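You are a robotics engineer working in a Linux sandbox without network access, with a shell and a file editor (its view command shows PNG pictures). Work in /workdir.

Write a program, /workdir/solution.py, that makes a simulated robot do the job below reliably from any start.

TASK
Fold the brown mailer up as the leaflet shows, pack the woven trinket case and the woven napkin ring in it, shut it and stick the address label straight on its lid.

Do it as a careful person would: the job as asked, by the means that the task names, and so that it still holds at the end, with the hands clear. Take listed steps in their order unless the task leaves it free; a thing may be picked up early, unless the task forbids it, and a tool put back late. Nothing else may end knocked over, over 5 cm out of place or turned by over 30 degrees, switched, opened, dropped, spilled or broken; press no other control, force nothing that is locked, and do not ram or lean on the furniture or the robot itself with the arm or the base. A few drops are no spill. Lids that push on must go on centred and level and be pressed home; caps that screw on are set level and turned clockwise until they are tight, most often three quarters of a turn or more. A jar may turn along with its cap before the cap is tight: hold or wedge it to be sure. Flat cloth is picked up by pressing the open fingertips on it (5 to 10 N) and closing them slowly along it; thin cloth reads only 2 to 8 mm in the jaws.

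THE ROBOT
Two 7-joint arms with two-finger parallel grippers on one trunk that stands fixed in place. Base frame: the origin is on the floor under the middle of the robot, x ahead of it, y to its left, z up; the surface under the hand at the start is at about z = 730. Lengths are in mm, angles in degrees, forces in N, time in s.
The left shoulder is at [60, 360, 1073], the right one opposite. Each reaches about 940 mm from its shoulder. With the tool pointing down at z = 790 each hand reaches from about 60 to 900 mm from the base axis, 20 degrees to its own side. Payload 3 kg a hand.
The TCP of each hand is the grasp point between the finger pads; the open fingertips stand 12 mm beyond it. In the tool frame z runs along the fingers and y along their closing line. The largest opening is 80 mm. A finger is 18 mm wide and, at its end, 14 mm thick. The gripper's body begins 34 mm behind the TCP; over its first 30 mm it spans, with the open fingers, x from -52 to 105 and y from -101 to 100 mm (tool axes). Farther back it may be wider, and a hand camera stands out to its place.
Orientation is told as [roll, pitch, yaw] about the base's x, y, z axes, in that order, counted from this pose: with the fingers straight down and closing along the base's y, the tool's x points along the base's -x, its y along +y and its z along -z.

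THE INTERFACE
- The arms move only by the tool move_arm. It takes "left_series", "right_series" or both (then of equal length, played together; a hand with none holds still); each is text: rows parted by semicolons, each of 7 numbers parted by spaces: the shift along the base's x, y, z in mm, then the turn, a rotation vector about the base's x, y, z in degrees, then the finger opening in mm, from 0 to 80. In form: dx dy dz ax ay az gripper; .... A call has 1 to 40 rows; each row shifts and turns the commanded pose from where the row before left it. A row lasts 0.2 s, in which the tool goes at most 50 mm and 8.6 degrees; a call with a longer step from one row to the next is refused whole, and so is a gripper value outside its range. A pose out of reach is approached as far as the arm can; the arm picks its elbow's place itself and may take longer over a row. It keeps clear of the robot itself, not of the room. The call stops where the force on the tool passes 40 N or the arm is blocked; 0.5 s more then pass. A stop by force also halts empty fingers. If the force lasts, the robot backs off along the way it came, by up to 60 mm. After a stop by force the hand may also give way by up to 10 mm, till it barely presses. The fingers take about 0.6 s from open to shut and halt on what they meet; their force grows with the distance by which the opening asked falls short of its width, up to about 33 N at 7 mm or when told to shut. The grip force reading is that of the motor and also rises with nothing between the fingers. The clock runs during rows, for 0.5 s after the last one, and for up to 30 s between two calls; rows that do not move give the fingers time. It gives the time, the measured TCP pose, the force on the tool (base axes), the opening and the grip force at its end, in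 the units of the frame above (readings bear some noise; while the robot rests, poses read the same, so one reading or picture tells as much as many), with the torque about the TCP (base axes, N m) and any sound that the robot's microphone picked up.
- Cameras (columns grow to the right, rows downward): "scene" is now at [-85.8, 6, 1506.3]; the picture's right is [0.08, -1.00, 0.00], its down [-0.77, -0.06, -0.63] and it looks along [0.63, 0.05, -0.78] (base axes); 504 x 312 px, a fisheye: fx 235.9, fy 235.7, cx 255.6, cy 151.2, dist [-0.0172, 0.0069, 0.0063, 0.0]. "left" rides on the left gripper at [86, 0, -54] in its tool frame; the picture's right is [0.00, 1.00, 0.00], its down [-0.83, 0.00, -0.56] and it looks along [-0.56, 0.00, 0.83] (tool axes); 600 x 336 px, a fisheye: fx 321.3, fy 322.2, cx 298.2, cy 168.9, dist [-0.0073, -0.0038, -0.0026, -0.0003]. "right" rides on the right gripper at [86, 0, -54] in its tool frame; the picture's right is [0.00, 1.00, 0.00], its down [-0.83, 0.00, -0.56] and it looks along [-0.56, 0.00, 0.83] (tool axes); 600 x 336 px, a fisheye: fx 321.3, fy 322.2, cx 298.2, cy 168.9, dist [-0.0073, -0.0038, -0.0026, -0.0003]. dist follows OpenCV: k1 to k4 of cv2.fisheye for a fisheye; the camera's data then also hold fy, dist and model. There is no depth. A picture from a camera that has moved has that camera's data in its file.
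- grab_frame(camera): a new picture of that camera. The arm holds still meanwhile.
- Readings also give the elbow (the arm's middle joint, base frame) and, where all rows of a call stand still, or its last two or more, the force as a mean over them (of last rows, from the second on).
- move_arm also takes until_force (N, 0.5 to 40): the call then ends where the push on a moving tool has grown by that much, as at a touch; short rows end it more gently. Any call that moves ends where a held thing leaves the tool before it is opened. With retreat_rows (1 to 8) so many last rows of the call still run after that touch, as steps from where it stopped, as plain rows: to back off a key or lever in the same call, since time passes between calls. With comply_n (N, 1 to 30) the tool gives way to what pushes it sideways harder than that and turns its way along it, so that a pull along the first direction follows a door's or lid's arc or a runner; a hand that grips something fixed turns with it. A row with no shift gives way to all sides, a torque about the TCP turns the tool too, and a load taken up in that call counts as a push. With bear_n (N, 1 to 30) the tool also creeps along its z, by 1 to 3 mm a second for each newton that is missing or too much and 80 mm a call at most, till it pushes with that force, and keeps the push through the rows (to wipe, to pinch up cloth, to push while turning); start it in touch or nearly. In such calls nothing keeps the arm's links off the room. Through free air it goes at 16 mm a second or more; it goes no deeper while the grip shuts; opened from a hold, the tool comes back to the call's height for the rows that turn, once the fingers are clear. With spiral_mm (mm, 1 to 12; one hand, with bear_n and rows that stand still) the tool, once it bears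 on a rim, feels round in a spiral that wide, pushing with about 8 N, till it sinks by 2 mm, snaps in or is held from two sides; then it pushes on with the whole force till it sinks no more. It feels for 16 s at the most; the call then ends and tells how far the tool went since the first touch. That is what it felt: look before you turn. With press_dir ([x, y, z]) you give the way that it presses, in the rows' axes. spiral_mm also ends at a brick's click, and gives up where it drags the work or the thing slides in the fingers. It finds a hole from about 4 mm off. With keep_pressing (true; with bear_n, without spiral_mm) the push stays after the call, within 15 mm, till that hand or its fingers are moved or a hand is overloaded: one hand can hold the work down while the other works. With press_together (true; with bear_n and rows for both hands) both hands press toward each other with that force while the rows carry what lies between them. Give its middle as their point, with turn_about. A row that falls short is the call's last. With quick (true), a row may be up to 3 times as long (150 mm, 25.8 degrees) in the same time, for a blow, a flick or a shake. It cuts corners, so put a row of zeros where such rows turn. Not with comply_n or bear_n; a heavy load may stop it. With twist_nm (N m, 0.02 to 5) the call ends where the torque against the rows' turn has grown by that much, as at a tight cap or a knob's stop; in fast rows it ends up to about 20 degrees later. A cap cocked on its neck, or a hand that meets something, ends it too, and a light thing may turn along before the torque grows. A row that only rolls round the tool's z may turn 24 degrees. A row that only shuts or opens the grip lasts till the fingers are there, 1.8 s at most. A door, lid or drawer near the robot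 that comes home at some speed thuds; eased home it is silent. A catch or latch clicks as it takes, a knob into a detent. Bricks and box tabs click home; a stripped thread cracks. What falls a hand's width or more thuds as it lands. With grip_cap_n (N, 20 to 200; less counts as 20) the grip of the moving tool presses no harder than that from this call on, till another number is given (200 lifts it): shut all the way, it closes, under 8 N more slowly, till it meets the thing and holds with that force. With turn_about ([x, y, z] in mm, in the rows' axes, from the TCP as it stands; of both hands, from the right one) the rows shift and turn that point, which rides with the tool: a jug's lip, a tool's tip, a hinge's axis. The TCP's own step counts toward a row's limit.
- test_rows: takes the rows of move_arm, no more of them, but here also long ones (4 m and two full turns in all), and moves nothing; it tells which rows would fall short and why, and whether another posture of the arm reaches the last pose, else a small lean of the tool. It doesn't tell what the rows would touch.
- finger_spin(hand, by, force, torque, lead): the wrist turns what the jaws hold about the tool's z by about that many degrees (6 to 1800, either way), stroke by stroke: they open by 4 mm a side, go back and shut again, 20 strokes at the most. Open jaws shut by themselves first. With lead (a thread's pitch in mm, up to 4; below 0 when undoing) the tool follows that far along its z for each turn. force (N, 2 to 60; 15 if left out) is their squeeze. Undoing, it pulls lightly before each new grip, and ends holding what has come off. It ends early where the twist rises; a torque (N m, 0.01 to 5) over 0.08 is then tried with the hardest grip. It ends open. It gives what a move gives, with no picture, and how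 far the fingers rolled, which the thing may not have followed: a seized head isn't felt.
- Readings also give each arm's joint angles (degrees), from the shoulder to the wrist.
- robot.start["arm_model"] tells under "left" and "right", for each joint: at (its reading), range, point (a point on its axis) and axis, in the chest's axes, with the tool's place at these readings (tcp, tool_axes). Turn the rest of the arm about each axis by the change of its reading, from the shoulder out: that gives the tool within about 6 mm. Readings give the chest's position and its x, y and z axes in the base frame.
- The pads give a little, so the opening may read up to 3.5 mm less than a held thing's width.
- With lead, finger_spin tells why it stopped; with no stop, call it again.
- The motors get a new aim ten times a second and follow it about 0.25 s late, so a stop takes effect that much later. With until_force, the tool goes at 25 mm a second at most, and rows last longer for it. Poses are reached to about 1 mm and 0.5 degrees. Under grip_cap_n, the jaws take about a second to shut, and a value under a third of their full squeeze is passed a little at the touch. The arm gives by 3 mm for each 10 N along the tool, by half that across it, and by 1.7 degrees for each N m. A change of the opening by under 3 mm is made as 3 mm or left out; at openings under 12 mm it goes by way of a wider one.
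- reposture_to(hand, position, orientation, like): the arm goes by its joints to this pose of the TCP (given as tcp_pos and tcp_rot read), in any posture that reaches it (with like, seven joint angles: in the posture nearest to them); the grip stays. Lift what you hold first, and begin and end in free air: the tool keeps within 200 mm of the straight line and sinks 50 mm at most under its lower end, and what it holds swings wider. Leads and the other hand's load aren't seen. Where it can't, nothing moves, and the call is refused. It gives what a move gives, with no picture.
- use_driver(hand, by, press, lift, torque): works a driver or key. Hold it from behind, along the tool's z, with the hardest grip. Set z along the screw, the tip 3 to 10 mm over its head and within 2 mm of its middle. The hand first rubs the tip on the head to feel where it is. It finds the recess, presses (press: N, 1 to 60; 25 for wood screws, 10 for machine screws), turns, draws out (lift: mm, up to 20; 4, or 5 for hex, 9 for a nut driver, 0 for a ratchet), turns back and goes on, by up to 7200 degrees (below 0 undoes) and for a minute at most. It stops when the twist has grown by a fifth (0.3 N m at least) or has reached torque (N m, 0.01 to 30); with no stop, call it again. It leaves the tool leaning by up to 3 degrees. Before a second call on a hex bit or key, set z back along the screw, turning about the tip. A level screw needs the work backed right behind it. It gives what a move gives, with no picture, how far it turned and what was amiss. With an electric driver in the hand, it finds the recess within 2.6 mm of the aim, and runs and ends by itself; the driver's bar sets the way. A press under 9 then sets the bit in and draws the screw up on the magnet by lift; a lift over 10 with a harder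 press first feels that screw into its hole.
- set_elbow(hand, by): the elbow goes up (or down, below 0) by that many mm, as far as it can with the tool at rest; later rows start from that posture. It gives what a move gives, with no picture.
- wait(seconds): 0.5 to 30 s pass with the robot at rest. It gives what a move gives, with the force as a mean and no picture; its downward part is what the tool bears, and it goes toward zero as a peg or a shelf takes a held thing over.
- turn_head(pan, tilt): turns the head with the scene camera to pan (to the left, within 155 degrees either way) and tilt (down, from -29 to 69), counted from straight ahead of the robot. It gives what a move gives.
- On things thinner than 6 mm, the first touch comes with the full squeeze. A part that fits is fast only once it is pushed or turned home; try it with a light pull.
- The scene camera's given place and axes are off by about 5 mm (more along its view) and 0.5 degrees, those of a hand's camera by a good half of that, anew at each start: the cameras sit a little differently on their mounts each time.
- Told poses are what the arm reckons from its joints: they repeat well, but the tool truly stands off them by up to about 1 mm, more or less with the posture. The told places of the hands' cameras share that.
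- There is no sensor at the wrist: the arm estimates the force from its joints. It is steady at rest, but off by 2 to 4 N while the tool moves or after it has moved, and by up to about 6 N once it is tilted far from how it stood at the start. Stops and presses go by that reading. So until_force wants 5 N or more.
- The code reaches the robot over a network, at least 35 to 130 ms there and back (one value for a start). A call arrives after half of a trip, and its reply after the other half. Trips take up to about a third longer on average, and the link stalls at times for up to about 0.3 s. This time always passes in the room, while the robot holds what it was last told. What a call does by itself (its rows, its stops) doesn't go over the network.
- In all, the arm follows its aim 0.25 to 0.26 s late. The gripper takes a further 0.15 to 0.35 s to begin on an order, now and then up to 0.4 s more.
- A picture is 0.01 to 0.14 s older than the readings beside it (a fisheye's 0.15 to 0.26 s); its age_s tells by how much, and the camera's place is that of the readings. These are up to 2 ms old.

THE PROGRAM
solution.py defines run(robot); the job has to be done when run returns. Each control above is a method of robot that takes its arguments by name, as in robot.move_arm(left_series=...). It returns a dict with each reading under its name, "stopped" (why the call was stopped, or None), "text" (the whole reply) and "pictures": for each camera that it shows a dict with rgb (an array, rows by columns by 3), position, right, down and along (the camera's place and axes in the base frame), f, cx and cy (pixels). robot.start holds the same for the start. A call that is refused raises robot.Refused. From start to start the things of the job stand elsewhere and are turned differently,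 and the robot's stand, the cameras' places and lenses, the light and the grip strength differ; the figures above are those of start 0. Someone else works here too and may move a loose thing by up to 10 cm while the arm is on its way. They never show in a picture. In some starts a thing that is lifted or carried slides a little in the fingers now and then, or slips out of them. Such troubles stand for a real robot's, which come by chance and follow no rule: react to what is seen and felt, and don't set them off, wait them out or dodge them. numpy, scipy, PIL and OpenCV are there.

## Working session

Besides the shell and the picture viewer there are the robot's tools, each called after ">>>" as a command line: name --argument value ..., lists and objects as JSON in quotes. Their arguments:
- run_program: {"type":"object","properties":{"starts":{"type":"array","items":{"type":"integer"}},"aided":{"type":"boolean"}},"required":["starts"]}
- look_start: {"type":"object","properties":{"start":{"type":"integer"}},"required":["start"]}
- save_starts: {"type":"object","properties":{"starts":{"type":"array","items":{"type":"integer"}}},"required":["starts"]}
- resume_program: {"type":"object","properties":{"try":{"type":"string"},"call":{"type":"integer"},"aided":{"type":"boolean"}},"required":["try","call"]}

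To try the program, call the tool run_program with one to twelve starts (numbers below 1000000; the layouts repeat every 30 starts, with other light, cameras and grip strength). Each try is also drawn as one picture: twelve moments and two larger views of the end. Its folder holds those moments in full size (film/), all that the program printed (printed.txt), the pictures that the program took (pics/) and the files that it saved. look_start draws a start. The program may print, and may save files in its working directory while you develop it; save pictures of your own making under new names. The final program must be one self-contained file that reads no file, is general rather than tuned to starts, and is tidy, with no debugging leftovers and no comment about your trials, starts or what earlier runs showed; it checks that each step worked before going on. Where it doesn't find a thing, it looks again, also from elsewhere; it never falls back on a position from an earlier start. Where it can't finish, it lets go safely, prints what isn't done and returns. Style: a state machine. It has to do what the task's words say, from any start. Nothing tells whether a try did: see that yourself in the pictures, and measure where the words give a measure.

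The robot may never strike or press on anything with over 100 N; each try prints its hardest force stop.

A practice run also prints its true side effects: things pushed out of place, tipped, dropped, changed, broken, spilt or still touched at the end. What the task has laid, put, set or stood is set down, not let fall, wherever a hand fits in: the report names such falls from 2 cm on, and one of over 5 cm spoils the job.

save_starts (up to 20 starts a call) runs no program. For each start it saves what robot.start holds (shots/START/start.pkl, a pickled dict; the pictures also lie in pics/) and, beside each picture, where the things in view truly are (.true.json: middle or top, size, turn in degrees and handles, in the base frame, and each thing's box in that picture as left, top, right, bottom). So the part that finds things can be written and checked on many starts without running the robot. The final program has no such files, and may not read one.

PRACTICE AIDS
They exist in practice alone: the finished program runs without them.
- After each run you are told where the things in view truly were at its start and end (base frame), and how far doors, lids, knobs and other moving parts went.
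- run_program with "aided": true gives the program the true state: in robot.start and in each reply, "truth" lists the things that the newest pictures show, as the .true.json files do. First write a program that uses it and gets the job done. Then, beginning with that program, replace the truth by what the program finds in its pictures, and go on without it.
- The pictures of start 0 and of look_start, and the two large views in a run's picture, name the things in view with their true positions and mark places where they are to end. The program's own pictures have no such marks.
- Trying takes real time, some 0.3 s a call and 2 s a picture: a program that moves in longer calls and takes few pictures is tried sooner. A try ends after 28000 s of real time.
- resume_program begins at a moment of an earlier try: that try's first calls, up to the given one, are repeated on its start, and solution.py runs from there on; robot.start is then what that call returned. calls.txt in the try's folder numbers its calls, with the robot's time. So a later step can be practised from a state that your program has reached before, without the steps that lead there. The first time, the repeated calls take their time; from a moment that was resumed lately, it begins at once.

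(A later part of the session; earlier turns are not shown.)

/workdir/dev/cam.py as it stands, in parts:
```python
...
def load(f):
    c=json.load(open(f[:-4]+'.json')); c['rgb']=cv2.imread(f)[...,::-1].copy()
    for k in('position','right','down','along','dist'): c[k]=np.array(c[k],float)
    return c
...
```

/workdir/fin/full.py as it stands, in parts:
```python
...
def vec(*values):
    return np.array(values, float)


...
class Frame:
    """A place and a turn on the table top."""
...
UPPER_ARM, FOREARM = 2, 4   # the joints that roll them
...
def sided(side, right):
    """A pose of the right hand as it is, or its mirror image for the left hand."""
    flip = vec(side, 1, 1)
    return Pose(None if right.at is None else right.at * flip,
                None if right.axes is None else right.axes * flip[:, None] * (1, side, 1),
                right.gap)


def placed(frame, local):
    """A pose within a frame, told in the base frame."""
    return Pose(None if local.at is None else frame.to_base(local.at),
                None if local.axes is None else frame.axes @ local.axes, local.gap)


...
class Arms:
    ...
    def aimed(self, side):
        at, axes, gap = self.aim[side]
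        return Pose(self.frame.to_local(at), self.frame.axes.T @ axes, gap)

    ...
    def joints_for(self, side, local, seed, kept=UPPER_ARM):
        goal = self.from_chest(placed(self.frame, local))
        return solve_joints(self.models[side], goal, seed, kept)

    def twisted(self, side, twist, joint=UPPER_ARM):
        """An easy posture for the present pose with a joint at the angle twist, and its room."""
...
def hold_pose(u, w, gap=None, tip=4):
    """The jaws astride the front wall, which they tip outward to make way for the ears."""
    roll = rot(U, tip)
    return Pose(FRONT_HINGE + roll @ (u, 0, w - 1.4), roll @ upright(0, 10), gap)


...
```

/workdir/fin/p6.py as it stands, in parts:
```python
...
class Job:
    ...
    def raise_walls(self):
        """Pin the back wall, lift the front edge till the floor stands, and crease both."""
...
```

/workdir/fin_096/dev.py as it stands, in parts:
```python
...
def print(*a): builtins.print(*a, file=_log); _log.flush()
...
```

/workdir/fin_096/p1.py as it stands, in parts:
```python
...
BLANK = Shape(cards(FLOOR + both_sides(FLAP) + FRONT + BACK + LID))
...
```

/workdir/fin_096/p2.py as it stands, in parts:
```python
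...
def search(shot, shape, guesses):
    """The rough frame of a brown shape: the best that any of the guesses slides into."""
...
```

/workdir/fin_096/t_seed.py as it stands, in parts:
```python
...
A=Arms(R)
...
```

View /workdir/pics/a.png

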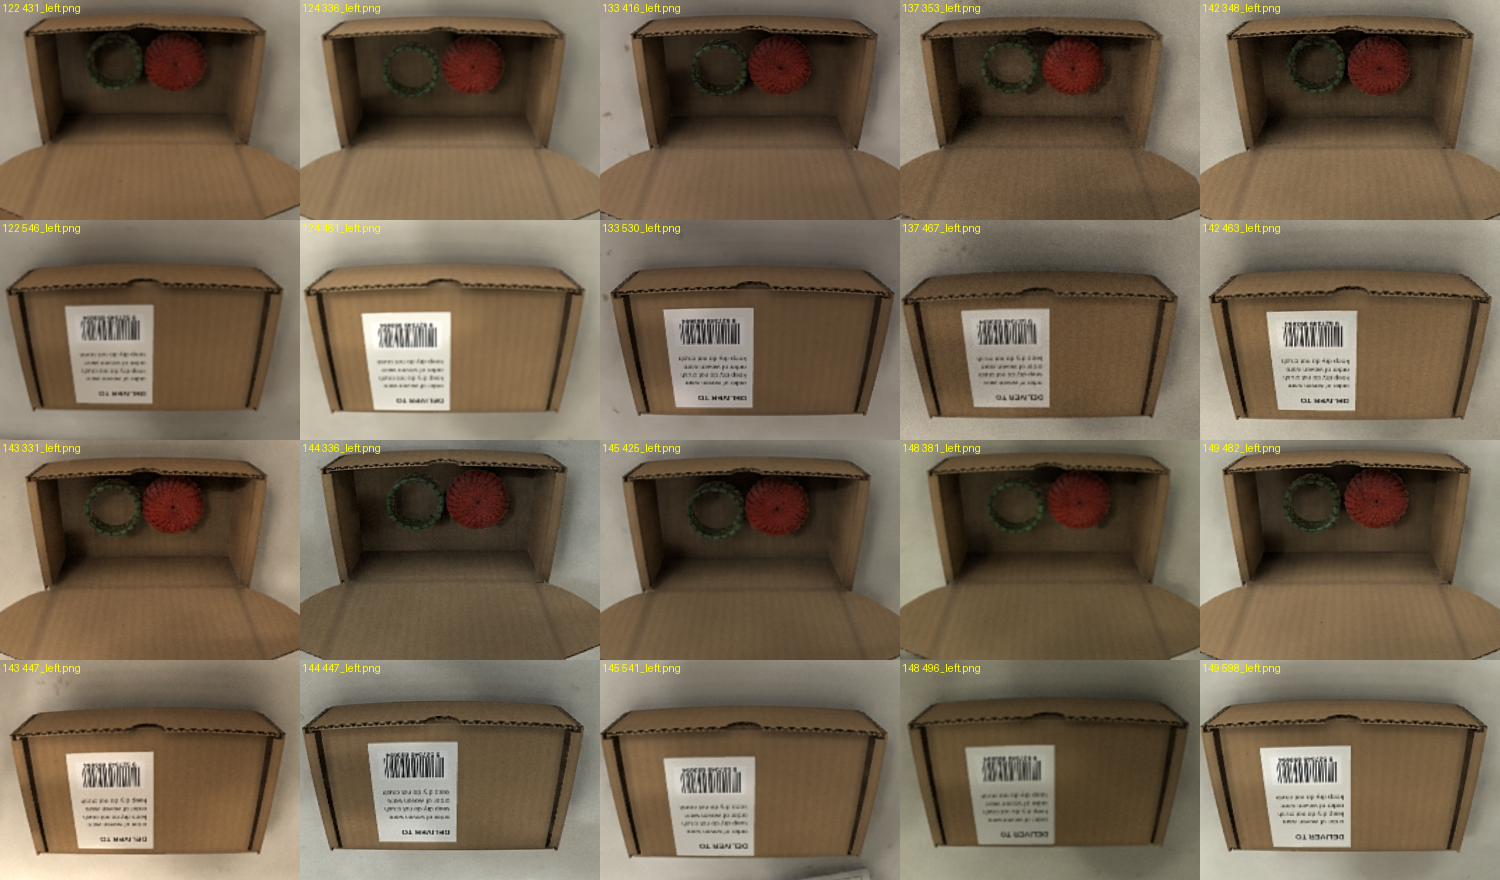

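```bash
cd /workdir; grep -n "LABEL\b" fin/p1.py fin/p2.py | head; grep -n "LID_V\|LID_W" fin/p1.py; python3 - <<'E'
import json,glob
f=sorted(glob.glob('/workdir/shots/*/pics/*scene.true.json'))[0]
d=json.load(open(f))
for t in (d if isinstance(d,list) else d.get('things',d)):
    if t['name'] in('address label','brown mailer lid','brown mailer','brown mailer inside'): print(t)
E
for s in 122 145 149; do ls runs/096_start$s/pics | grep png | sed -n '14,34p' | tr '\n' ' '; echo; done; awk 'NR>=128 && NR<=200 {printf "%s %s %s; ", $1,$2,substr($4,1,4)}' runs/096_start122/calls.txt
```

```text
fin/p1.py:166:LABEL, STUCK_LABEL = (Shape([[(u, v, w) for u, v in rectangle(-30, 30, -40, 40)]])
fin/p2.py:4:GOOD_FIT, GOOD_LABEL = 0.55, 0.7    # the share of a shape's edges that must be seen
fin/p2.py:253:    frame, quality = fit([shot], LABEL, rough, channel=brightness)
fin/p2.py:254:    return frame if quality >= GOOD_LABEL else None
139:LID_V, LID_W = 53.5, 58.4
{'name': 'brown mailer', 'centre': [410.0, -30.0, 731.0], 'size': [186.0, 103.0, 3.0], 'yaw': -84.0, 'tilt': 0, 'foot_top_z': [730.0, 733.0], 'box': [250, 167, 301, 190]}
{'name': 'brown mailer inside', 'top': [414.0, -30.0, 733.0], 'size': [142.0, 76.0], 'yaw': -84.0}
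{'name': 'address label', 'centre': [689.0, -242.0, 805.0], 'size': [60.0, 80.0, 0.0], 'yaw': -92.0, 'tilt': 0, 'foot_top_z': [805.0, 806.0], 'box': [317, 112, 332, 125]}
{'name': 'brown mailer lid', 'centre': [567.0, -14.0, 731.0], 'moves': 'turns', 'axis': [0.1, -0.99, 0.0], 'pivot': [518.0, -19.0, 731.0], 'now': -0.0, 'shut_open': [90.0, 0.0], 'box': [253, 137, 292, 156]}
074_right.png 078_left.png 079_right.png 090_left.png 091_right.png 097_left.png 098_right.png 166_right.png 211_right.png 230_left.png 251_left.png 258_left.png 306_right.png 361_left.png 377_left.png 380_left.png 387_left.png 396_left.png 400_left.png 407_left.png 416_left.png 
064_left.png 065_right.png 132_right.png 177_right.png 195_left.png 216_left.png 224_left.png 297_right.png 353_left.png 357_left.png 365_left.png 374_left.png 390_left.png 394_left.png 401_left.png 410_left.png 425_left.png 461_right.png 465_right.png 468_right.png 472_right.png 
067_left.png 071_left.png 089_left.png 090_right.png 103_left.png 105_right.png 111_left.png 112_right.png 178_right.png 224_right.png 242_left.png 263_left.png 270_left.png 329_right.png 412_left.png 428_left.png 431_left.png 439_left.png 447_left.png 451_left.png 458_left.png 
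128 173.3 repo; 129 174.0 repo; 130 174.8 repo; 131 175.6 repo; 132 177.8 move; 133 178.8 wait; 134 178.9 grab; 135 181.5 repo; 136 183.2 repo; 137 184.5 repo; 138 184.6 test; 139 185.3 move; 140 187.6 move; 141 192.6 move; 142 195.9 move; 143 197.7 move; 144 199.8 move; 145 206.3 move; 146 208.8 move; 147 211.8 move; 148 216.3 move; 149 221.9 move; 150 223.7 move; 151 224.6 move; 152 225.3 move; 153 226.2 repo; 154 227.0 repo; 155 227.8 repo; 156 228.5 repo; 157 229.3 repo; 158 230.1 repo; 159 230.9 repo; 160 231.7 repo; 161 232.4 repo; 162 233.2 repo; 163 234.0 repo; 164 234.8 repo; 165 235.5 repo; 166 236.3 repo; 167 237.1 repo; 168 237.8 repo; 169 238.6 repo; 170 240.0 move; 171 241.1 wait; 172 241.2 grab; 173 242.3 move; 174 244.5 repo; 175 244.5 test; 176 245.8 move; 177 247.0 move; 178 248.3 move; 179 249.1 move; 180 250.4 move; 181 251.4 move; 182 252.5 move; 183 253.2 move; 184 253.3 test; 185 258.1 repo; 186 259.2 repo; 187 260.5 move; 188 261.6 wait; 189 261.6 grab; 190 262.8 test; 191 263.5 move; 192 265.8 move; 193 270.8 move; 194 274.4 move; 195 276.1 move; 196 278.3 move; 197 284.8 move; 198 287.2 move; 199 290.1 move; 200 294.6 move; 
```

View /workdir/runs/096_start122/film.png

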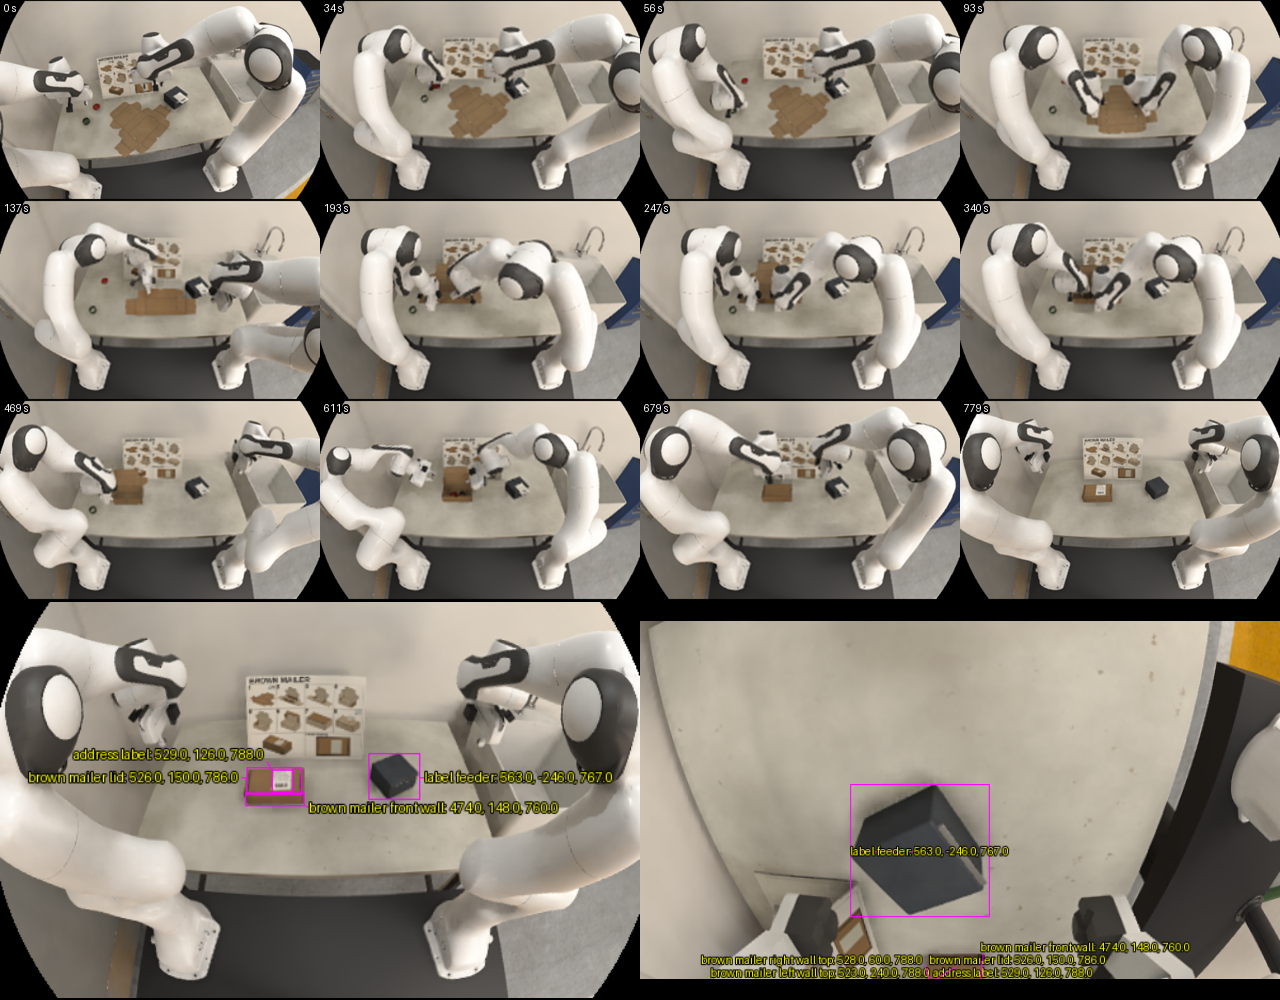

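```bash
cd /workdir/fin; awk 'NR>=104 && NR<=135 {printf "%s %s %s; ", $1,$2,substr($4,1,4)}' ../runs/096_start122/calls.txt; echo; for d in ../runs/096_start* ../runs/090_start*; do echo -n "$(basename $d): "; awk '{if($4=="reposture_to")n++; else {if(n>4)printf "%d@%d ",n,$1; n=0}}' $d/calls.txt; echo; done
cat > t_seed2.py <<'E'
exec(open('t_seed.py').read().split('cases=[]')[0])
for x,y in ((431,30),(445,78),(500,100),(500,168),(510,210),(525,240),(540,255),(527,270),(555,270),(595,45)):
    A.frame=Frame(x,y,-90)
    for s in (-1,1):
        A.aim[s]=placed(A.frame,sided(s,hold_pose(70,36.5)))
        now=A.twisted(s,20)[0]
        new,room=A.twisted(s,-15,FOREARM)
        seed=vec(now[0]+now[2],15,0,135,-15,40,now[4]+now[6]+15)
        old,room0=A.joints_for(s,A.aimed(s),seed,FOREARM)
        print(x,y,s,'now',now,'old',old,round(room0),'new',new,round(room))
E
python3 t_seed2.py
```

```text
104 154.6 repo; 105 155.4 repo; 106 156.1 repo; 107 156.9 repo; 108 157.7 repo; 109 158.4 repo; 110 159.2 repo; 111 159.9 repo; 112 160.7 repo; 113 161.4 repo; 114 162.2 move; 115 163.1 repo; 116 163.8 repo; 117 164.7 repo; 118 165.4 repo; 119 166.2 repo; 120 167.0 repo; 121 167.8 repo; 122 168.6 repo; 123 169.3 repo; 124 170.1 repo; 125 171.0 repo; 126 171.7 repo; 127 172.5 repo; 128 173.3 repo; 129 174.0 repo; 130 174.8 repo; 131 175.6 repo; 132 177.8 move; 133 178.8 wait; 134 178.9 grab; 135 181.5 repo; 
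096_start122: 17@114 17@132 17@170 
096_start124: 5@109 
096_start133: 
096_start137: 
096_start142: 7@86 
096_start143: 6@85 
096_start144: 
096_start145: 17@86 15@102 15@138 5@246 
096_start148: 
096_start149: 17@125 17@143 17@181 
090_start101: 
090_start102: 
090_start105: 
090_start107: 
090_start108: 5@281 
090_start109: 
090_start111: 
090_start113: 
090_start93: 
090_start97: 
431 30 -1 now [  32.   23.   16.  149.   67.   -3. -111.] old [ 20.  23.  12. 156. -17.  -7. -43.] 18 new [ 20.  23.  12. 156. -17.  -7. -43.] 18
431 30 1 now [ 11.  29.  21. 143. -64.   4.   2.] old [ 29.  25.  11. 149. -16.  -3. -36.] 25 new [ 29.  25.  11. 149. -16.  -3. -36.] 25
445 78 -1 now [  24.   22.   18.  150.   75.   -1. -125.] old [ 10.  22.  15. 158. -17.  -7. -50.] 16 new [ 10.  22.  15. 158. -17.  -7. -50.] 16
445 78 1 now [ 17.  31.  21. 138. -50.   6.  -7.] old [ 33.  28.  11. 141. -15.   1. -33.] 33 new [ 33.  28.  11. 141. -15.   1. -33.] 33
500 100 -1 now [  15.   23.   16.  149.   45.    1. -106.] old [ -1.  25.  20. 152. -16.  -2. -58.] 22 new [ -1.  25.  20. 152. -16.  -2. -58.] 22
500 100 1 now [ 19.  35.  20. 129. -34.  10. -23.] old [ 28.  33.  13. 131. -15.   8. -37.] 41 new [ 28.  33.  13. 131. -15.   8. -37.] 41
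500 168 -1 now [   7.   21.   17.  151.   56.    2. -124.] old [-14.  23.  23. 155. -16.  -2. -67.] 19 new [-14.  23.  23. 155. -16.  -2. -67.] 19
500 168 1 now [ 26.  39.  20. 120. -31.  15. -20.] old [ 35.  37.  13. 121. -15.  13. -32.] 46 new [ 35.  37.  13. 121. -15.  13. -32.] 46
510 210 -1 now [  -0.   21.   17.  151.   52.    3. -127.] old [-23.  24.  25. 155. -16.  -1. -74.] 19 new [-23.  24.  25. 155. -16.  -1. -74.] 19
510 210 1 now [ 29.  43.  20. 111. -28.  19. -21.] old [ 37.  42.  13. 112. -15.  17. -30.] 50 new [ 37.  42.  13. 112. -15.  17. -30.] 50
525 240 -1 now [  -7.   22.   17.  151.   43.    5. -124.] old [-29.  24.  27. 153. -16.   2. -79.] 21 new [-29.  24.  27. 153. -16.   2. -79.] 21
525 240 1 now [ 32.  47.  20. 104. -27.  23. -22.] old [ 38.  45.  13. 105. -15.  21. -30.] 54 new [ 38.  45.  13. 105. -15.  21. -30.] 54
540 255 -1 now [ -11.   22.   18.  149.   33.    5. -119.] old [-31.  26.  27. 151. -16.   4. -81.] 23 new [-31.  26.  27. 151. -16.   4. -81.] 23
540 255 1 now [ 32.  50.  20.  98. -25.  26. -24.] old [ 38.  48.  14.  99. -15.  24. -30.] 51 new [ 38.  48.  14.  99. -15.  24. -30.] 51
527 270 -1 now [ -12.   21.   17.  151.   40.    5. -126.] old [-35.  25.  28. 153. -16.   3. -84.] 21 new [-35.  25.  28. 153. -16.   3. -84.] 21
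527 270 1 now [ 34.  50.  20.  97. -26.  26. -22.] old [ 41.  49.  13.  98. -15.  25. -29.] 50 new [ 41.  49.  13.  98. -15.  25. -29.] 50
555 270 -1 now [ -16.   24.   19.  147.   24.    7. -113.] old [-33.  27.  28. 148. -15.   6. -84.] 26 new [-33.  27.  28. 148. -15.   6. -84.] 26
555 270 1 now [ 33.  53.  20.  93. -24.  28. -26.] old [ 39.  51.  14.  93. -15.  27. -31.] 48 new [ 39.  51.  14.  93. -15.  27. -31.] 48
595 45 -1 now [  2.  33.  20. 132. -16.  10. -56.] old [  3.  33.  20. 132. -15.  10. -57.] 42 new [  3.  33.  20. 132. -15.  10. -57.] 42
595 45 1 now [ 11.  38.  20. 122. -21.  14. -44.] old [ 14.  37.  18. 123. -15.  14. -48.] 47 new [ 14.  37.  18. 123. -15.  14. -48.] 47
```

```bash
cd /workdir/fin; ./mk left_ears 1
```

```text
(no output)
```

>>> run_program --starts '[145,122]'

```text
start 145: the program ran to its end; ended at 210 s after 153 calls; force stops 0; side effects: order box front is still touched; picture: runs/097_start145/film.png
truly, at the start (base frame, mm): brown mailer middle [361.0, 90.0, 731.0], turned -104.0 degrees; woven trinket case middle [363.0, 390.0, 741.0], turned 35.0 degrees; brown mailer inside top [365.0, 89.0, 733.0], turned -104.0 degrees; woven napkin ring middle [530.0, 282.0, 740.0], turned 101.0 degrees; address label middle [534.0, -292.0, 805.0], turned -71.0 degrees; label feeder middle [575.0, -278.0, 767.0], turned -71.0 degrees; leaflet middle [765.0, 56.0, 863.0], turned -81.0 degrees; brown mailer right lid wing middle [491.0, -48.0, 731.0], turned to 0.0 degrees (shut 90.0, open 0.0); brown mailer tuck flap middle [587.0, 34.0, 731.0], turned to -0.0 degrees (shut 90.0, open 0.0); brown mailer lid middle [515.0, 52.0, 731.0], turned to -0.0 degrees (shut 90.0, open 0.0); brown mailer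 right back ear middle [410.0, -38.0, 731.0], turned to 0.0 degrees (shut 90.0, open 0.0); brown mailer back wall middle [439.0, 71.0, 731.0], turned to -0.0 degrees (shut 90.0, open 0.0); brown mailer left inner wall middle [405.0, 269.0, 731.0], turned to -0.0 degrees (shut 90.0, open 0.0); brown mailer left wall top middle [397.0, 239.0, 731.0], turned to -0.0 degrees (shut 90.0, open 0.0); brown mailer left lid wing middle [540.0, 152.0, 731.0], turned to 0.0 degrees (shut 90.0, open 0.0); brown mailer right outer wall middle [332.0, -29.0, 731.0], turned to -0.0 degrees (shut 90.0, open 0.0)
truly, at the end (base frame, mm): brown mailer middle [495.0, 179.0, 732.0], turned -90.0 degrees; woven trinket case middle [363.0, 390.0, 741.0], turned 35.0 degrees; brown mailer inside top [499.0, 179.0, 733.0], turned -90.0 degrees; address label middle [534.0, -292.0, 805.0], turned -71.0 degrees; brown mailer left front ear middle [441.0, 291.0, 759.0], turned to 0.0 degrees (shut 90.0, open 0.0); brown mailer front wall middle [441.0, 179.0, 760.0], turned to 85.0 degrees (shut 90.0, open 0.0); brown mailer left outer wall middle [495.0, 301.0, 732.0], turned to 0.4 degrees (shut 90.0, open 0.0); brown mailer left wall top middle [495.0, 332.0, 732.0], turned to 0.2 degrees (shut 90.0, open 0.0); brown mailer left back ear middle [559.0, 291.0, 756.0], turned to 0.3 degrees (shut 90.0, open 0.0); brown mailer left inner wall middle [495.0, 363.0, 733.0], turned to -0.0 degrees (shut 90.0, open 0.0); brown mailer back wall middle [559.0, 178.0, 757.0], turned to 63.5 degrees (shut 90.0, open 0.0); brown mailer right front ear middle [463.0, 88.0, 761.0], turned to 87.3 degrees (shut 90.0, open 0.0); brown mailer left lid wing middle [595.0, 281.0, 827.0], turned to 0.3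 degrees (shut 90.0, open 0.0); brown mailer right lid wing middle [594.0, 76.0, 827.0], turned to 0.5 degrees (shut 90.0, open 0.0); brown mailer lid middle [595.0, 178.0, 827.0], turned to 0.0 degrees (shut 90.0, open 0.0); brown mailer right back ear middle [538.0, 87.0, 766.0], turned to 84.8 degrees (shut 90.0, open 0.0)
truly, parts that move: brown mailer right lid wing turns from 90 (shut) to 0 (open) degrees: 0 at the start, 0 to 0.8 on the way, 0.5 at the end; brown mailer tuck flap turns from 90 (shut) to 0 (open) degrees: -0 at the start, -0 to -0 on the way, 0 at the end; brown mailer lid turns from 90 (shut) to 0 (open) degrees: -0 at the start, -0 to 5 on the way, 0 at the end; brown mailer right back ear turns from 90 (shut) to 0 (open) degrees: 0 at the start, 0 to 144.9 on the way, 84.8 at the end; brown mailer back wall turns from 90 (shut) to 0 (open) degrees: -0 at the start, -0.1 to 138.3 on the way, 63.5 at the end; brown mailer left inner wall turns from 90 (shut) to 0 (open) degrees: -0 at the start, -0 to -0 on the way, -0 at the end; brown mailer left wall top turns from 90 (shut) to 0 (open) degrees: -0 at the start, -0 to 0.2 on the way, 0.2 at the end; brown mailer left lid wing turns from 90 (shut) to 0 (open) degrees: 0 at the start, 0 to 0.3 on the way, 0.3 at the end

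start 122: the program ran to its end; ended at 214 s after 130 calls; force stops 0; side effects: order box front is still touched; picture: runs/097_start122/film.png
truly, at the start (base frame, mm): brown mailer middle [386.0, -5.0, 731.0], turned -50.0 degrees; woven trinket case middle [605.0, 313.0, 741.0], turned 91.0 degrees; brown mailer inside top [389.0, -3.0, 733.0], turned -50.0 degrees; woven napkin ring middle [492.0, 381.0, 740.0], turned 28.0 degrees; address label middle [525.0, -267.0, 805.0], turned -61.0 degrees; brown mailer right outer wall middle [465.0, -98.0, 731.0], turned to -0.0 degrees (shut 90.0, open 0.0); brown mailer right wall top middle [485.0, -122.0, 731.0], turned to -0.0 degrees (shut 90.0, open 0.0); brown mailer right back ear middle [518.0, -40.0, 731.0], turned to 0.0 degrees (shut 90.0, open 0.0); brown mailer right inner wall middle [506.0, -146.0, 731.0], turned to -0.0 degrees (shut 90.0, open 0.0); brown mailer right front ear middle [399.0, -142.0, 731.0], turned to -0.0 degrees (shut 90.0, open 0.0); brown mailer left lid wing middle [440.0, 176.0, 731.0], turned to 0.0 degrees (shut 90.0, open 0.0); label feeder middle [563.0, -246.0, 767.0], turned -61.0 degrees; brown mailer back wall middle [447.0, 47.0, 731.0], turned to -0.0 degrees (shut 90.0, open 0.0); brown mailer right lid wing middle [573.0, 20.0, 731.0], turned to 0.0 degrees (shut 90.0, open 0.0); brown mailer front wall middle [325.0, -57.0, 731.0], turned to 0.0 degrees (shut 90.0, open 0.0); brown mailer lid middle [506.0, 98.0, 731.0], turned to -0.0 degrees (shut 90.0, open 0.0)
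truly, at the end (base frame, mm): brown mailer middle [510.0, 210.0, 732.0], turned -90.0 degrees; brown mailer inside top [514.0, 210.0, 733.0], turned -90.0 degrees; woven napkin ring middle [399.0, 444.0, 740.0], turned 25.0 degrees; address label middle [525.0, -267.0, 805.0], turned -61.0 degrees; brown mailer left front ear middle [456.0, 322.0, 758.0], turned to 0.0 degrees (shut 90.0, open 0.0); brown mailer front wall middle [456.0, 210.0, 760.0], turned to 85.3 degrees (shut 90.0, open 0.0); brown mailer left outer wall middle [510.0, 332.0, 732.0], turned to 0.5 degrees (shut 90.0, open 0.0); brown mailer left wall top middle [510.0, 364.0, 732.0], turned to 0.0 degrees (shut 90.0, open 0.0); brown mailer left back ear middle [574.0, 322.0, 756.0], turned to 0.1 degrees (shut 90.0, open 0.0); brown mailer left inner wall middle [510.0, 395.0, 732.0], turned to 0.0 degrees (shut 90.0, open 0.0); brown mailer back wall middle [575.0, 210.0, 757.0], turned to 62.8 degrees (shut 90.0, open 0.0); brown mailer right front ear middle [479.0, 119.0, 760.0], turned to 88.4 degrees (shut 90.0, open 0.0); brown mailer left lid wing middle [611.0, 313.0, 827.0], turned to 0.2 degrees (shut 90.0, open 0.0); brown mailer right lid wing middle [611.0, 107.0, 827.0], turned to 0.2 degrees (shut 90.0, open 0.0); brown mailer lid middle [611.0, 210.0, 827.0], turned to 0.1 degrees (shut 90.0, open 0.0); brown mailer right back ear middle [554.0, 119.0, 766.0], turned to 86.6 degrees (shut 90.0, open 0.0)
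truly, parts that move: brown mailer right outer wall turns from 90 (shut) to 0 (open) degrees: -0 at the start, -0.1 to 0.2 on the way, 0 at the end; brown mailer right wall top turns from 90 (shut) to 0 (open) degrees: -0 at the start, -0 to 0.4 on the way, 0.4 at the end; brown mailer right back ear turns from 90 (shut) to 0 (open) degrees: 0 at the start, 0 to 147.8 on the way, 86.6 at the end; brown mailer right inner wall turns from 90 (shut) to 0 (open) degrees: -0 at the start, -0 to -0 on the way, -0 at the end; brown mailer right front ear turns from 90 (shut) to 0 (open) degrees: -0 at the start, -0 to 153.5 on the way, 88.4 at the end; brown mailer left lid wing turns from 90 (shut) to 0 (open) degrees: 0 at the start, 0 to 0.2 on the way, 0.2 at the end; brown mailer back wall turns from 90 (shut) to 0 (open) degrees: -0 at the start, -0 to 139 on the way, 62.8 at the end; brown mailer right lid wing turns from 90 (shut) to 0 (open) degrees: 0 at the start, 0 to 0.8 on the way, 0.2 at the end
```

```bash
cd /workdir/runs; for s in 145 122; do sed -n '/== raise_walls/,/== right_ears/p' 097_start$s/log.txt | sed 's/ F\[[^]]*\]//g' | cut -c1-150 | head -40; done;  sed -n '/== raise_walls/,/== right_ears/p' 089_start59/log.txt | sed 's/ F\[[^]]*\]//g; s/|.* J/ J/' | cut -c1-150
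```

```text
== raise_walls call 46 t65 cpu4 [  7  -7  25 158   7  29 -64] [ 14  -6  18 157   4  29 -62]
47 t67 raise_wal l[-68,-70,90] g79.8 |   J[[-28,-12,92,164,-29,17,3]]
48 t69 untwist l[-68,-70,90] g79.8 |   J[[-7,2,65,161,-57,26,22]]
49 t71 untwist l[-68,-70,90] g79.8 |   J[[11,1,47,162,-56,25,22]]
50 t74 raise_wal r[38,93,96] g0.0 |   J[[18,18,18,136,32,39,-154]]
   fit 53 BLANK ['left', 'right'] q0.65 [321.7   1.3 -89.4] moved [0.1 2.2 0.9] err None
54 t77 raise_wal l[-68.1,-75.1,0.6] g79.8 r[38,93,15] g0.0 |   J[[18,27,36,152,-89,34,49],[18,31,18,132,32,30,-158]]
55 t79 raise_wal r[38,93,8] g0.0 |  !! touch  J[[18,32,18,132,32,29,-158]]
56 t80 bear r[38.0,93.5,6.5] g0.0 |   J[[18,32,18,132,32,29,-158]]
57 t82 raise_wal l[-67.9,-68.1,0.9] g79.8 |  !! touch  J[[17,27,35,151,-89,34,48]]
58 t86 raise_wal l[-68,53,153] g80.0 |   J[[10,-4,29,161,-35,5,-17]]
59 t88 raise_wal l[-68,51,131] g80.0 |   J[[26,1,18,155,23,18,-68]]
60 t89 raise_wal l[-68,51,132] g2.8 |   J[[26,1,18,155,23,19,-68]]
61 t91 let_up r[35,107,19] g0.0 |   J[[18,31,18,130,31,31,-157]]
62 t94 raise_wal r[260,20,190] g0.0 |   J[[2,-33,16,173,36,41,-104]]
63 test every row is in reach
   bend 143
64 t97 raise_wal l[-68,157,83] g2.8 |   J[[14,43,11,99,22,86,-71]]
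65 t104 raise_wal l[-68,157,83] g2.8 |   J[[13,43,11,99,22,85,-71]]
66 t110 raise_wal l[-68,-51,37] g2.8 |   J[[41,18,-4,159,-64,-10,12]]
67 t111 raise_wal l[-65,-53,30] g2.8 |   J[[68,21,-26,161,-52,-17,8]]
68 t115 raise_wal l[-65,-54,30] g2.8 |   J[[29,32,-29,135,-112,-27,30]]
69 t116 untwist l[-66,-53,31] g2.8 |   J[[29,32,-29,135,-112,-27,30]]
70 t117 untwist l[-66,-53,31] g2.8 |   J[[29,32,-29,135,-112,-27,30]]
   REFUSED reposture_to was refused: it found no way there; nothing moved [ 13.  29. -11. 142. -80. -18.  -3.]
71 t118 untwist l[-66,-53,31] g2.8 |   J[[29,32,-29,135,-112,-27,30]]
72 t118 untwist l[-66,-53,31] g2.8 |   J[[29,32,-29,135,-112,-27,30]]
73 t119 untwist l[-66,-53,31] g2.8 |   J[[29,32,-29,135,-112,-27,30]]
74 t120 untwist l[-66,-53,31] g2.8 |   J[[29,32,-29,135,-112,-27,30]]
75 t121 untwist l[-66,-53,31] g2.8 |   J[[29,32,-29,135,-112,-27,30]]
   REFUSED reposture_to was refused: it found no way there; nothing moved [ 13.  29. -11. 142. -80. -18.  -3.]
76 t122 untwist l[-66,-53,31] g2.8 |   J[[29,32,-29,135,-112,-27,30]]
77 t122 untwist l[-66,-53,31] g2.8 |   J[[29,32,-29,135,-112,-27,30]]
78 t123 untwist l[-66,-53,31] g2.8 |   J[[29,32,-29,135,-112,-27,30]]
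79 t124 untwist l[-66,-53,31] g2.8 |   J[[29,32,-29,135,-112,-27,30]]
80 t125 untwist l[-66,-53,31] g2.8 |   J[[29,32,-29,135,-112,-27,30]]
81 t126 untwist l[-66,-53,31] g2.8 |   J[[29,32,-29,135,-112,-27,30]]
82 t126 untwist l[-66,-53,31] g2.8 |   J[[29,32,-29,135,-112,-27,30]]
83 t127 untwist l[-66,-53,31] g2.8 |   J[[29,32,-29,135,-112,-27,30]]
84 t128 untwist l[-66,-53,31] g2.8 |   J[[29,32,-29,135,-112,-27,30]]
== raise_walls call 75 t101 cpu6 [ 10  -7  23 158   5  29 -63] [ 17  -2  21 150 -31  46 -43]
76 t104 raise_wal l[-68,-69,89] g79.9 |   J[[-19,7,76,160,-62,30,26]]
77 t107 untwist l[-69,-70,90] g79.9 |   J[[31,1,28,161,-54,25,21]]
78 t111 raise_wal r[38,94,96] g0.0 |   J[[15,18,21,136,32,38,-154]]
   fit 81 BLANK ['left', 'right'] q0.82 [318.4  -0.2 -90. ] moved [-1.  -0.5 -0.2] err None
82 t114 raise_wal l[-68.2,-74.8,0.3] g79.9 r[39,93,14] g0.0 |   J[[10,30,44,152,-92,39,49],[15,31,21,133,32,28,-158]]
83 t116 raise_wal r[39,93,8] g0.0 |  !! touch  J[[15,32,21,133,32,28,-158]]
84 t117 bear r[38.1,93.2,6.3] g0.0 |   J[[16,32,21,133,31,27,-157]]
85 t119 raise_wal l[-68.0,-65.0,0.5] g79.9 |  !! touch  J[[9,30,43,151,-92,38,48]]
86 t124 raise_wal l[-68,53,154] g79.9 |   J[[-58,43,92,154,-89,43,14]]
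87 t126 raise_wal l[-68,51,131] g79.9 |   J[[-54,52,84,150,-72,45,-3]]
88 t127 raise_wal l[-68,51,132] g2.9 |   J[[-54,52,84,150,-72,45,-3]]
89 t128 let_up r[36,105,20] g0.0 |   J[[15,31,20,131,30,30,-156]]
90 t132 raise_wal r[261,20,189] g0.0 |   J[[-1,-35,20,174,40,42,-105]]
91 test every row is in reach
   bend 143
92 t134 raise_wal l[-69,157,83] g2.9 |   J[[-32,78,69,98,-29,89,-34]]
93 t141 raise_wal l[-69,157,83] g2.9 |   J[[-32,78,69,98,-29,88,-34]]
94 t147 raise_wal l[-68,-51,36] g2.9 |   J[[-36,50,64,155,-101,34,26]]
95 t148 raise_wal l[-66,-53,30] g2.9 |   J[[-35,50,64,155,-106,36,32]]
96 t152 raise_wal l[-67,-54,30] g2.7 |   J[[-64,43,54,148,-82,23,-28]]
97 t153 untwist l[-66,-53,31] g2.9 |   J[[-55,35,47,148,-74,14,-32]]
98 t154 untwist l[-66,-53,32] g2.9 |   J[[-46,30,40,150,-64,9,-38]]
99 t155 untwist l[-66,-54,31] g2.9 |   J[[-39,27,34,151,-55,5,-44]]
100 t156 untwist l[-66,-54,30] g2.7 |   J[[-33,25,30,153,-44,2,-53]]
101 t157 untwist l[-66,-54,31] g2.9 |   J[[-29,24,28,154,-32,1,-62]]
102 t159 untwist l[-66,-53,31] g2.9 |   J[[-26,23,27,155,-20,0,-71]]
103 t159 raise_wal l[-66,-53,29] g2.9 |   J[[-25,23,27,155,-20,0,-71]]
== right_ears call 103 t159 cpu6 [-25  23  27 155 -20   0 -71] [  -1  -35   20  174   40   42 -105]
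== raise_walls call 58 t80 cpu4 [ 14  -7  18 158   4  29 -61] [ 23   0  15 146 -24  52 -34]
59 t85 raise_wal l[-218,3,150] g79.7 r[202,85,151] g0.0  J[[66,-31,-47,174,-57,35,-18],[22,-8,2,158,4,33,-104]]
60 t87 raise_wal l[-68,-70,90] g79.7 r[37,93,97] g0.0  J[[82,1,-23,161,-53,24,20],[29,17,7,135,37,41,-157]]
61 t89 untwist l[-68,-70,90] g79.7  J[[53,1,6,161,-54,25,21]]
62 t90 untwist r[38,93,97] g0.0  J[[18,17,18,136,33,39,-154]]
   fit 65 BLANK ['left', 'right'] q0.80 [317.7  -2.  -90.2] moved [ 0.9 -0.7 -0.2] err [ 2.  -1.3 -0.2]
66 t93 raise_wal l[-68.0,-75.1,0.0] g79.7 r[38,93,14] g0.0  J[[55,22,2,152,-81,20,48],[18,30,19,133,34,29,-159]]
67 t94 raise_wal r[38,94,9] g0.0  J[[18,32,19,133,34,28,-159]]
68 t96 bear r[37.1,93.2,6.6] g0.0  J[[18,32,19,133,33,28,-158]]
69 t98 raise_wal l[-68.5,-64.8,0.2] g79.7  J[[54,22,1,151,-82,20,46]]
70 t102 raise_wal l[-69,52,153] g79.9  J[[42,-3,-5,160,-46,6,-9]]
71 t104 raise_wal l[-68,51,132] g79.9  J[[55,1,-11,155,23,19,-68]]
72 t106 raise_wal l[-68,51,132] g2.9  J[[55,1,-11,155,23,18,-68]]
73 t107 let_up r[35,104,20] g0.0  J[[18,31,18,131,32,31,-157]]
74 t110 raise_wal r[260,20,190] g0.0  J[[-5,-36,24,174,43,44,-108]]
75 test every row is in reach
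   bend 143
76 t113 raise_wal l[-69,157,83] g2.9  J[[34,43,-12,97,35,91,-80]]
77 t120 raise_wal l[-69,157,83] g2.9  J[[34,43,-12,97,35,91,-80]]
78 t126 raise_wal l[-68,-51,37] g2.9  J[[36,17,10,165,-22,-10,-24]]
79 t127 raise_wal l[-66,-53,30] g2.9  J[[50,18,0,165,-14,-15,-27]]
80 t132 raise_wal l[-66,-53,30] g2.9  J[[-34,26,30,153,-46,2,-52]]
81 t133 untwist l[-66,-54,30] g2.9  J[[-29,24,28,154,-30,1,-64]]
82 t134 untwist l[-66,-53,31] g2.9  J[[-25,22,27,156,-16,0,-74]]
83 t135 raise_wal l[-66,-53,29] g2.9  J[[-25,23,27,155,-17,0,-74]]
== right_ears call 83 t135 cpu4 [-25  23  27 155 -17   0 -74] [  -5  -36   24  174   43   44 -108]
```

```bash
cd /workdir/runs; cat > /tmp/rw2.py <<'E'
import sys,glob,re
for d in sorted(sum([glob.glob('/workdir/runs/%s_start*'%r) for r in sys.argv[1:]],[])):
    try: L=open(d+'/log.txt').read()
    except: continue
    m=re.search(r'== raise_walls.*?(?=\n== right_ears|\Z)',L,re.S)
    if not m or 'bend' not in m.group(0): continue
    f=re.search(r'fit \d+ BLANK.*?\[ *([\d.]+) +([-\d.]+)',m.group(0))
    if float(f.group(1))>420: continue
    out=[]
    for l in m.group(0).split('bend')[-1].split('\n')[3:]:
        j=re.search(r' J\[\[(.*?)\]',l)
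        if j and 'raise_wal' in l:
            a=[int(x) for x in j.group(1).split(',')]
            out.append('%d/%d,%d,%d'%(a[2],a[3],a[4],a[5]))
    print(f.groups(),d.split('/')[-1],'  '.join(out), m.group(0).split('bend')[-1].count('untwist'))
E
python3 /tmp/rw2.py 083 084 085 086 087 088 089 091 097 | sort | cut -c1-130 | head -44; sed -n '/^def fit(/,/^def fit_together/p' ../fin/p2.py | head -5; grep -n "FEEDER\b" ../fin/p1.py
```

```text
('317.7', '-2.') 089_start59 10/165,-22,-10  0/165,-14,-15  30/153,-46,2  27/155,-17,0 2
('318.1', '-3.4') 086_start62 5/164,-32,-10  -7/165,-23,-15  32/152,-51,4  26/155,-21,0 3
('318.4', '-0.2') 097_start122 64/155,-101,34  64/155,-106,36  54/148,-82,23  27/155,-20,0 6
('318.9', '-4.1') 085_start62 3/163,-36,-10  -10/164,-28,-15  32/152,-53,4  26/156,-17,-1 3
('320.', '4.9') 087_start55 15/166,-11,-10  7/167,-4,-15  25/155,-36,-1  24/157,-21,-2 1
('320.2', '-56.') 088_start34 10/157,-29,-5  -4/157,-26,-9  20/145,-36,2  17/147,-17,0 1
('320.3', '-2.7') 089_start40 16/165,-8,-10  8/166,-2,-14  22/155,-31,-2  23/156,-16,-3 1
('320.3', '-3.6') 084_start32 4/163,-33,-9  -7/164,-25,-14  -4/161,-65,-12  51/160,68,-14 13
('320.6', '-2.4') 088_start40 10/165,-19,-10  1/165,-12,-15  23/154,-39,-1  22/155,-22,-2 2
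('320.7', '-5.8') 084_start33 10/164,-22,-9  -1/165,-14,-14  24/154,-42,-1  17/151,56,2 9
('320.9', '0.5') 088_start58 5/164,-32,-10  -6/165,-24,-15  24/151,-46,1  21/154,-19,-2 2
('321.7', '1.3') 097_start145 -4/159,-64,-10  -26/161,-52,-17  -29/135,-112,-27  -28/135,-111,-26 17
('322.4', '-2.1') 085_start63 11/165,-19,-10  2/165,-12,-14  23/152,-30,0  22/153,-16,-1 1
('363.5', '-30.4') 086_start45 16/156,-26,-4  3/157,-24,-8  27/152,-40,2  24/154,-22,-1 2
('363.5', '61.') 091_start113 89/163,61,2 0
('364.1', '25.1') 087_start38 25/164,5,-7  19/164,8,-12  23/156,-9,-2  22/155,-9,-3 0
('365.', '27.') 087_start44 31/163,21,-7  27/164,23,-13  26/157,4,-2  23/156,-16,-3 1
('366.3', '30.4') 084_start49 34/161,41,-6  35/162,42,-13  16/148,34,1  16/148,33,1 0
('366.7', '30.7') 084_start48 30/164,18,-7  26/164,20,-12  26/158,0,-2  20/152,55,1 5
('367.3', '25.7') 091_start107 29/163,18,-7  25/163,21,-13  27/156,2,-1  26/156,-15,0 1
('367.7', '47.3') 085_start52 32/157,74,-4  52/157,70,-20  47/165,47,-8  18/167,-31,-9 7
('368.9', '46.6') 086_start52 25/156,77,-2  20/149,111,-5  -2/149,59,12  28/153,-18,3 7
('412.', '59.5') 085_start36 28/161,13,-4  24/162,14,-9  22/155,7,-3  20/155,-12,-3 2
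('413.', '60.5') 085_start35 28/161,14,-4  24/162,14,-9  25/156,3,-2  23/155,-18,-2 1
('414.1', '59.6') 088_start61 27/161,12,-4  23/161,12,-9  21/154,7,-3  19/154,-15,-3 2
('414.4', '13.6') 087_start46 22/156,-18,-1  11/157,-17,-7  13/153,-18,-4  13/153,-18,-4 0
('414.5', '26.3') 088_start56 22/157,-13,-2  12/158,-12,-7  17/146,-15,1  16/146,-15,1 0
('414.7', '57.2') 089_start57 27/160,10,-3  22/161,11,-9  23/155,2,-2  22/154,-16,-2 1
('414.8', '52.1') 087_start39 26/160,2,-3  20/161,4,-8  25/156,-8,-1  24/156,-8,-2 0
('414.8', '57.7') 087_start51 27/161,8,-4  22/162,10,-10  21/153,2,-2  20/152,-16,-2 1
('415.', '57.3') 088_start57 26/161,6,-4  21/162,8,-9  22/155,-2,-2  22/154,-14,-2 1
('416.6', '61.5') 086_start42 26/161,0,-4  20/162,2,-9  19/158,1,-6  15/157,-16,-6 1
('416.8', '58.8') 084_start41 26/161,-1,-4  18/162,1,-9  22/158,-7,-5  18/152,64,0 6
('417.3', '56.') 087_start50 26/160,5,-3  21/161,6,-9  19/150,2,-1  18/150,-16,-1 1
('417.4', '57.5') 088_start69 25/160,-5,-3  18/161,-3,-9  24/156,-15,-2  23/156,-15,-2 0
('417.9', '-3.') 088_start60 22/153,-23,0  10/154,-24,-5  15/149,-25,-1  14/149,-25,-2 0
('418.8', '59.2') 084_start31 26/160,7,-3  21/161,8,-9  21/152,2,-1  17/150,36,1 3
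('419.3', '59.2') 087_start43 27/160,7,-3  22/161,9,-9  22/159,6,-7  16/159,-10,-8 2
def fit(shots, shape, guess, slack=(15, 15, 6), channel=brownness, calibrate=False):
    """Fit a shape's frame to its edges. Gives the frame and the share of edges that agree.

    slack tells how far the guess may be off. With calibrate the shots are of one camera,
    whose mount is fitted too and left in them.
169:FEEDER = vec(-60, -40, -1), vec(60, 102, 77)    # its corners in the label's frame
```

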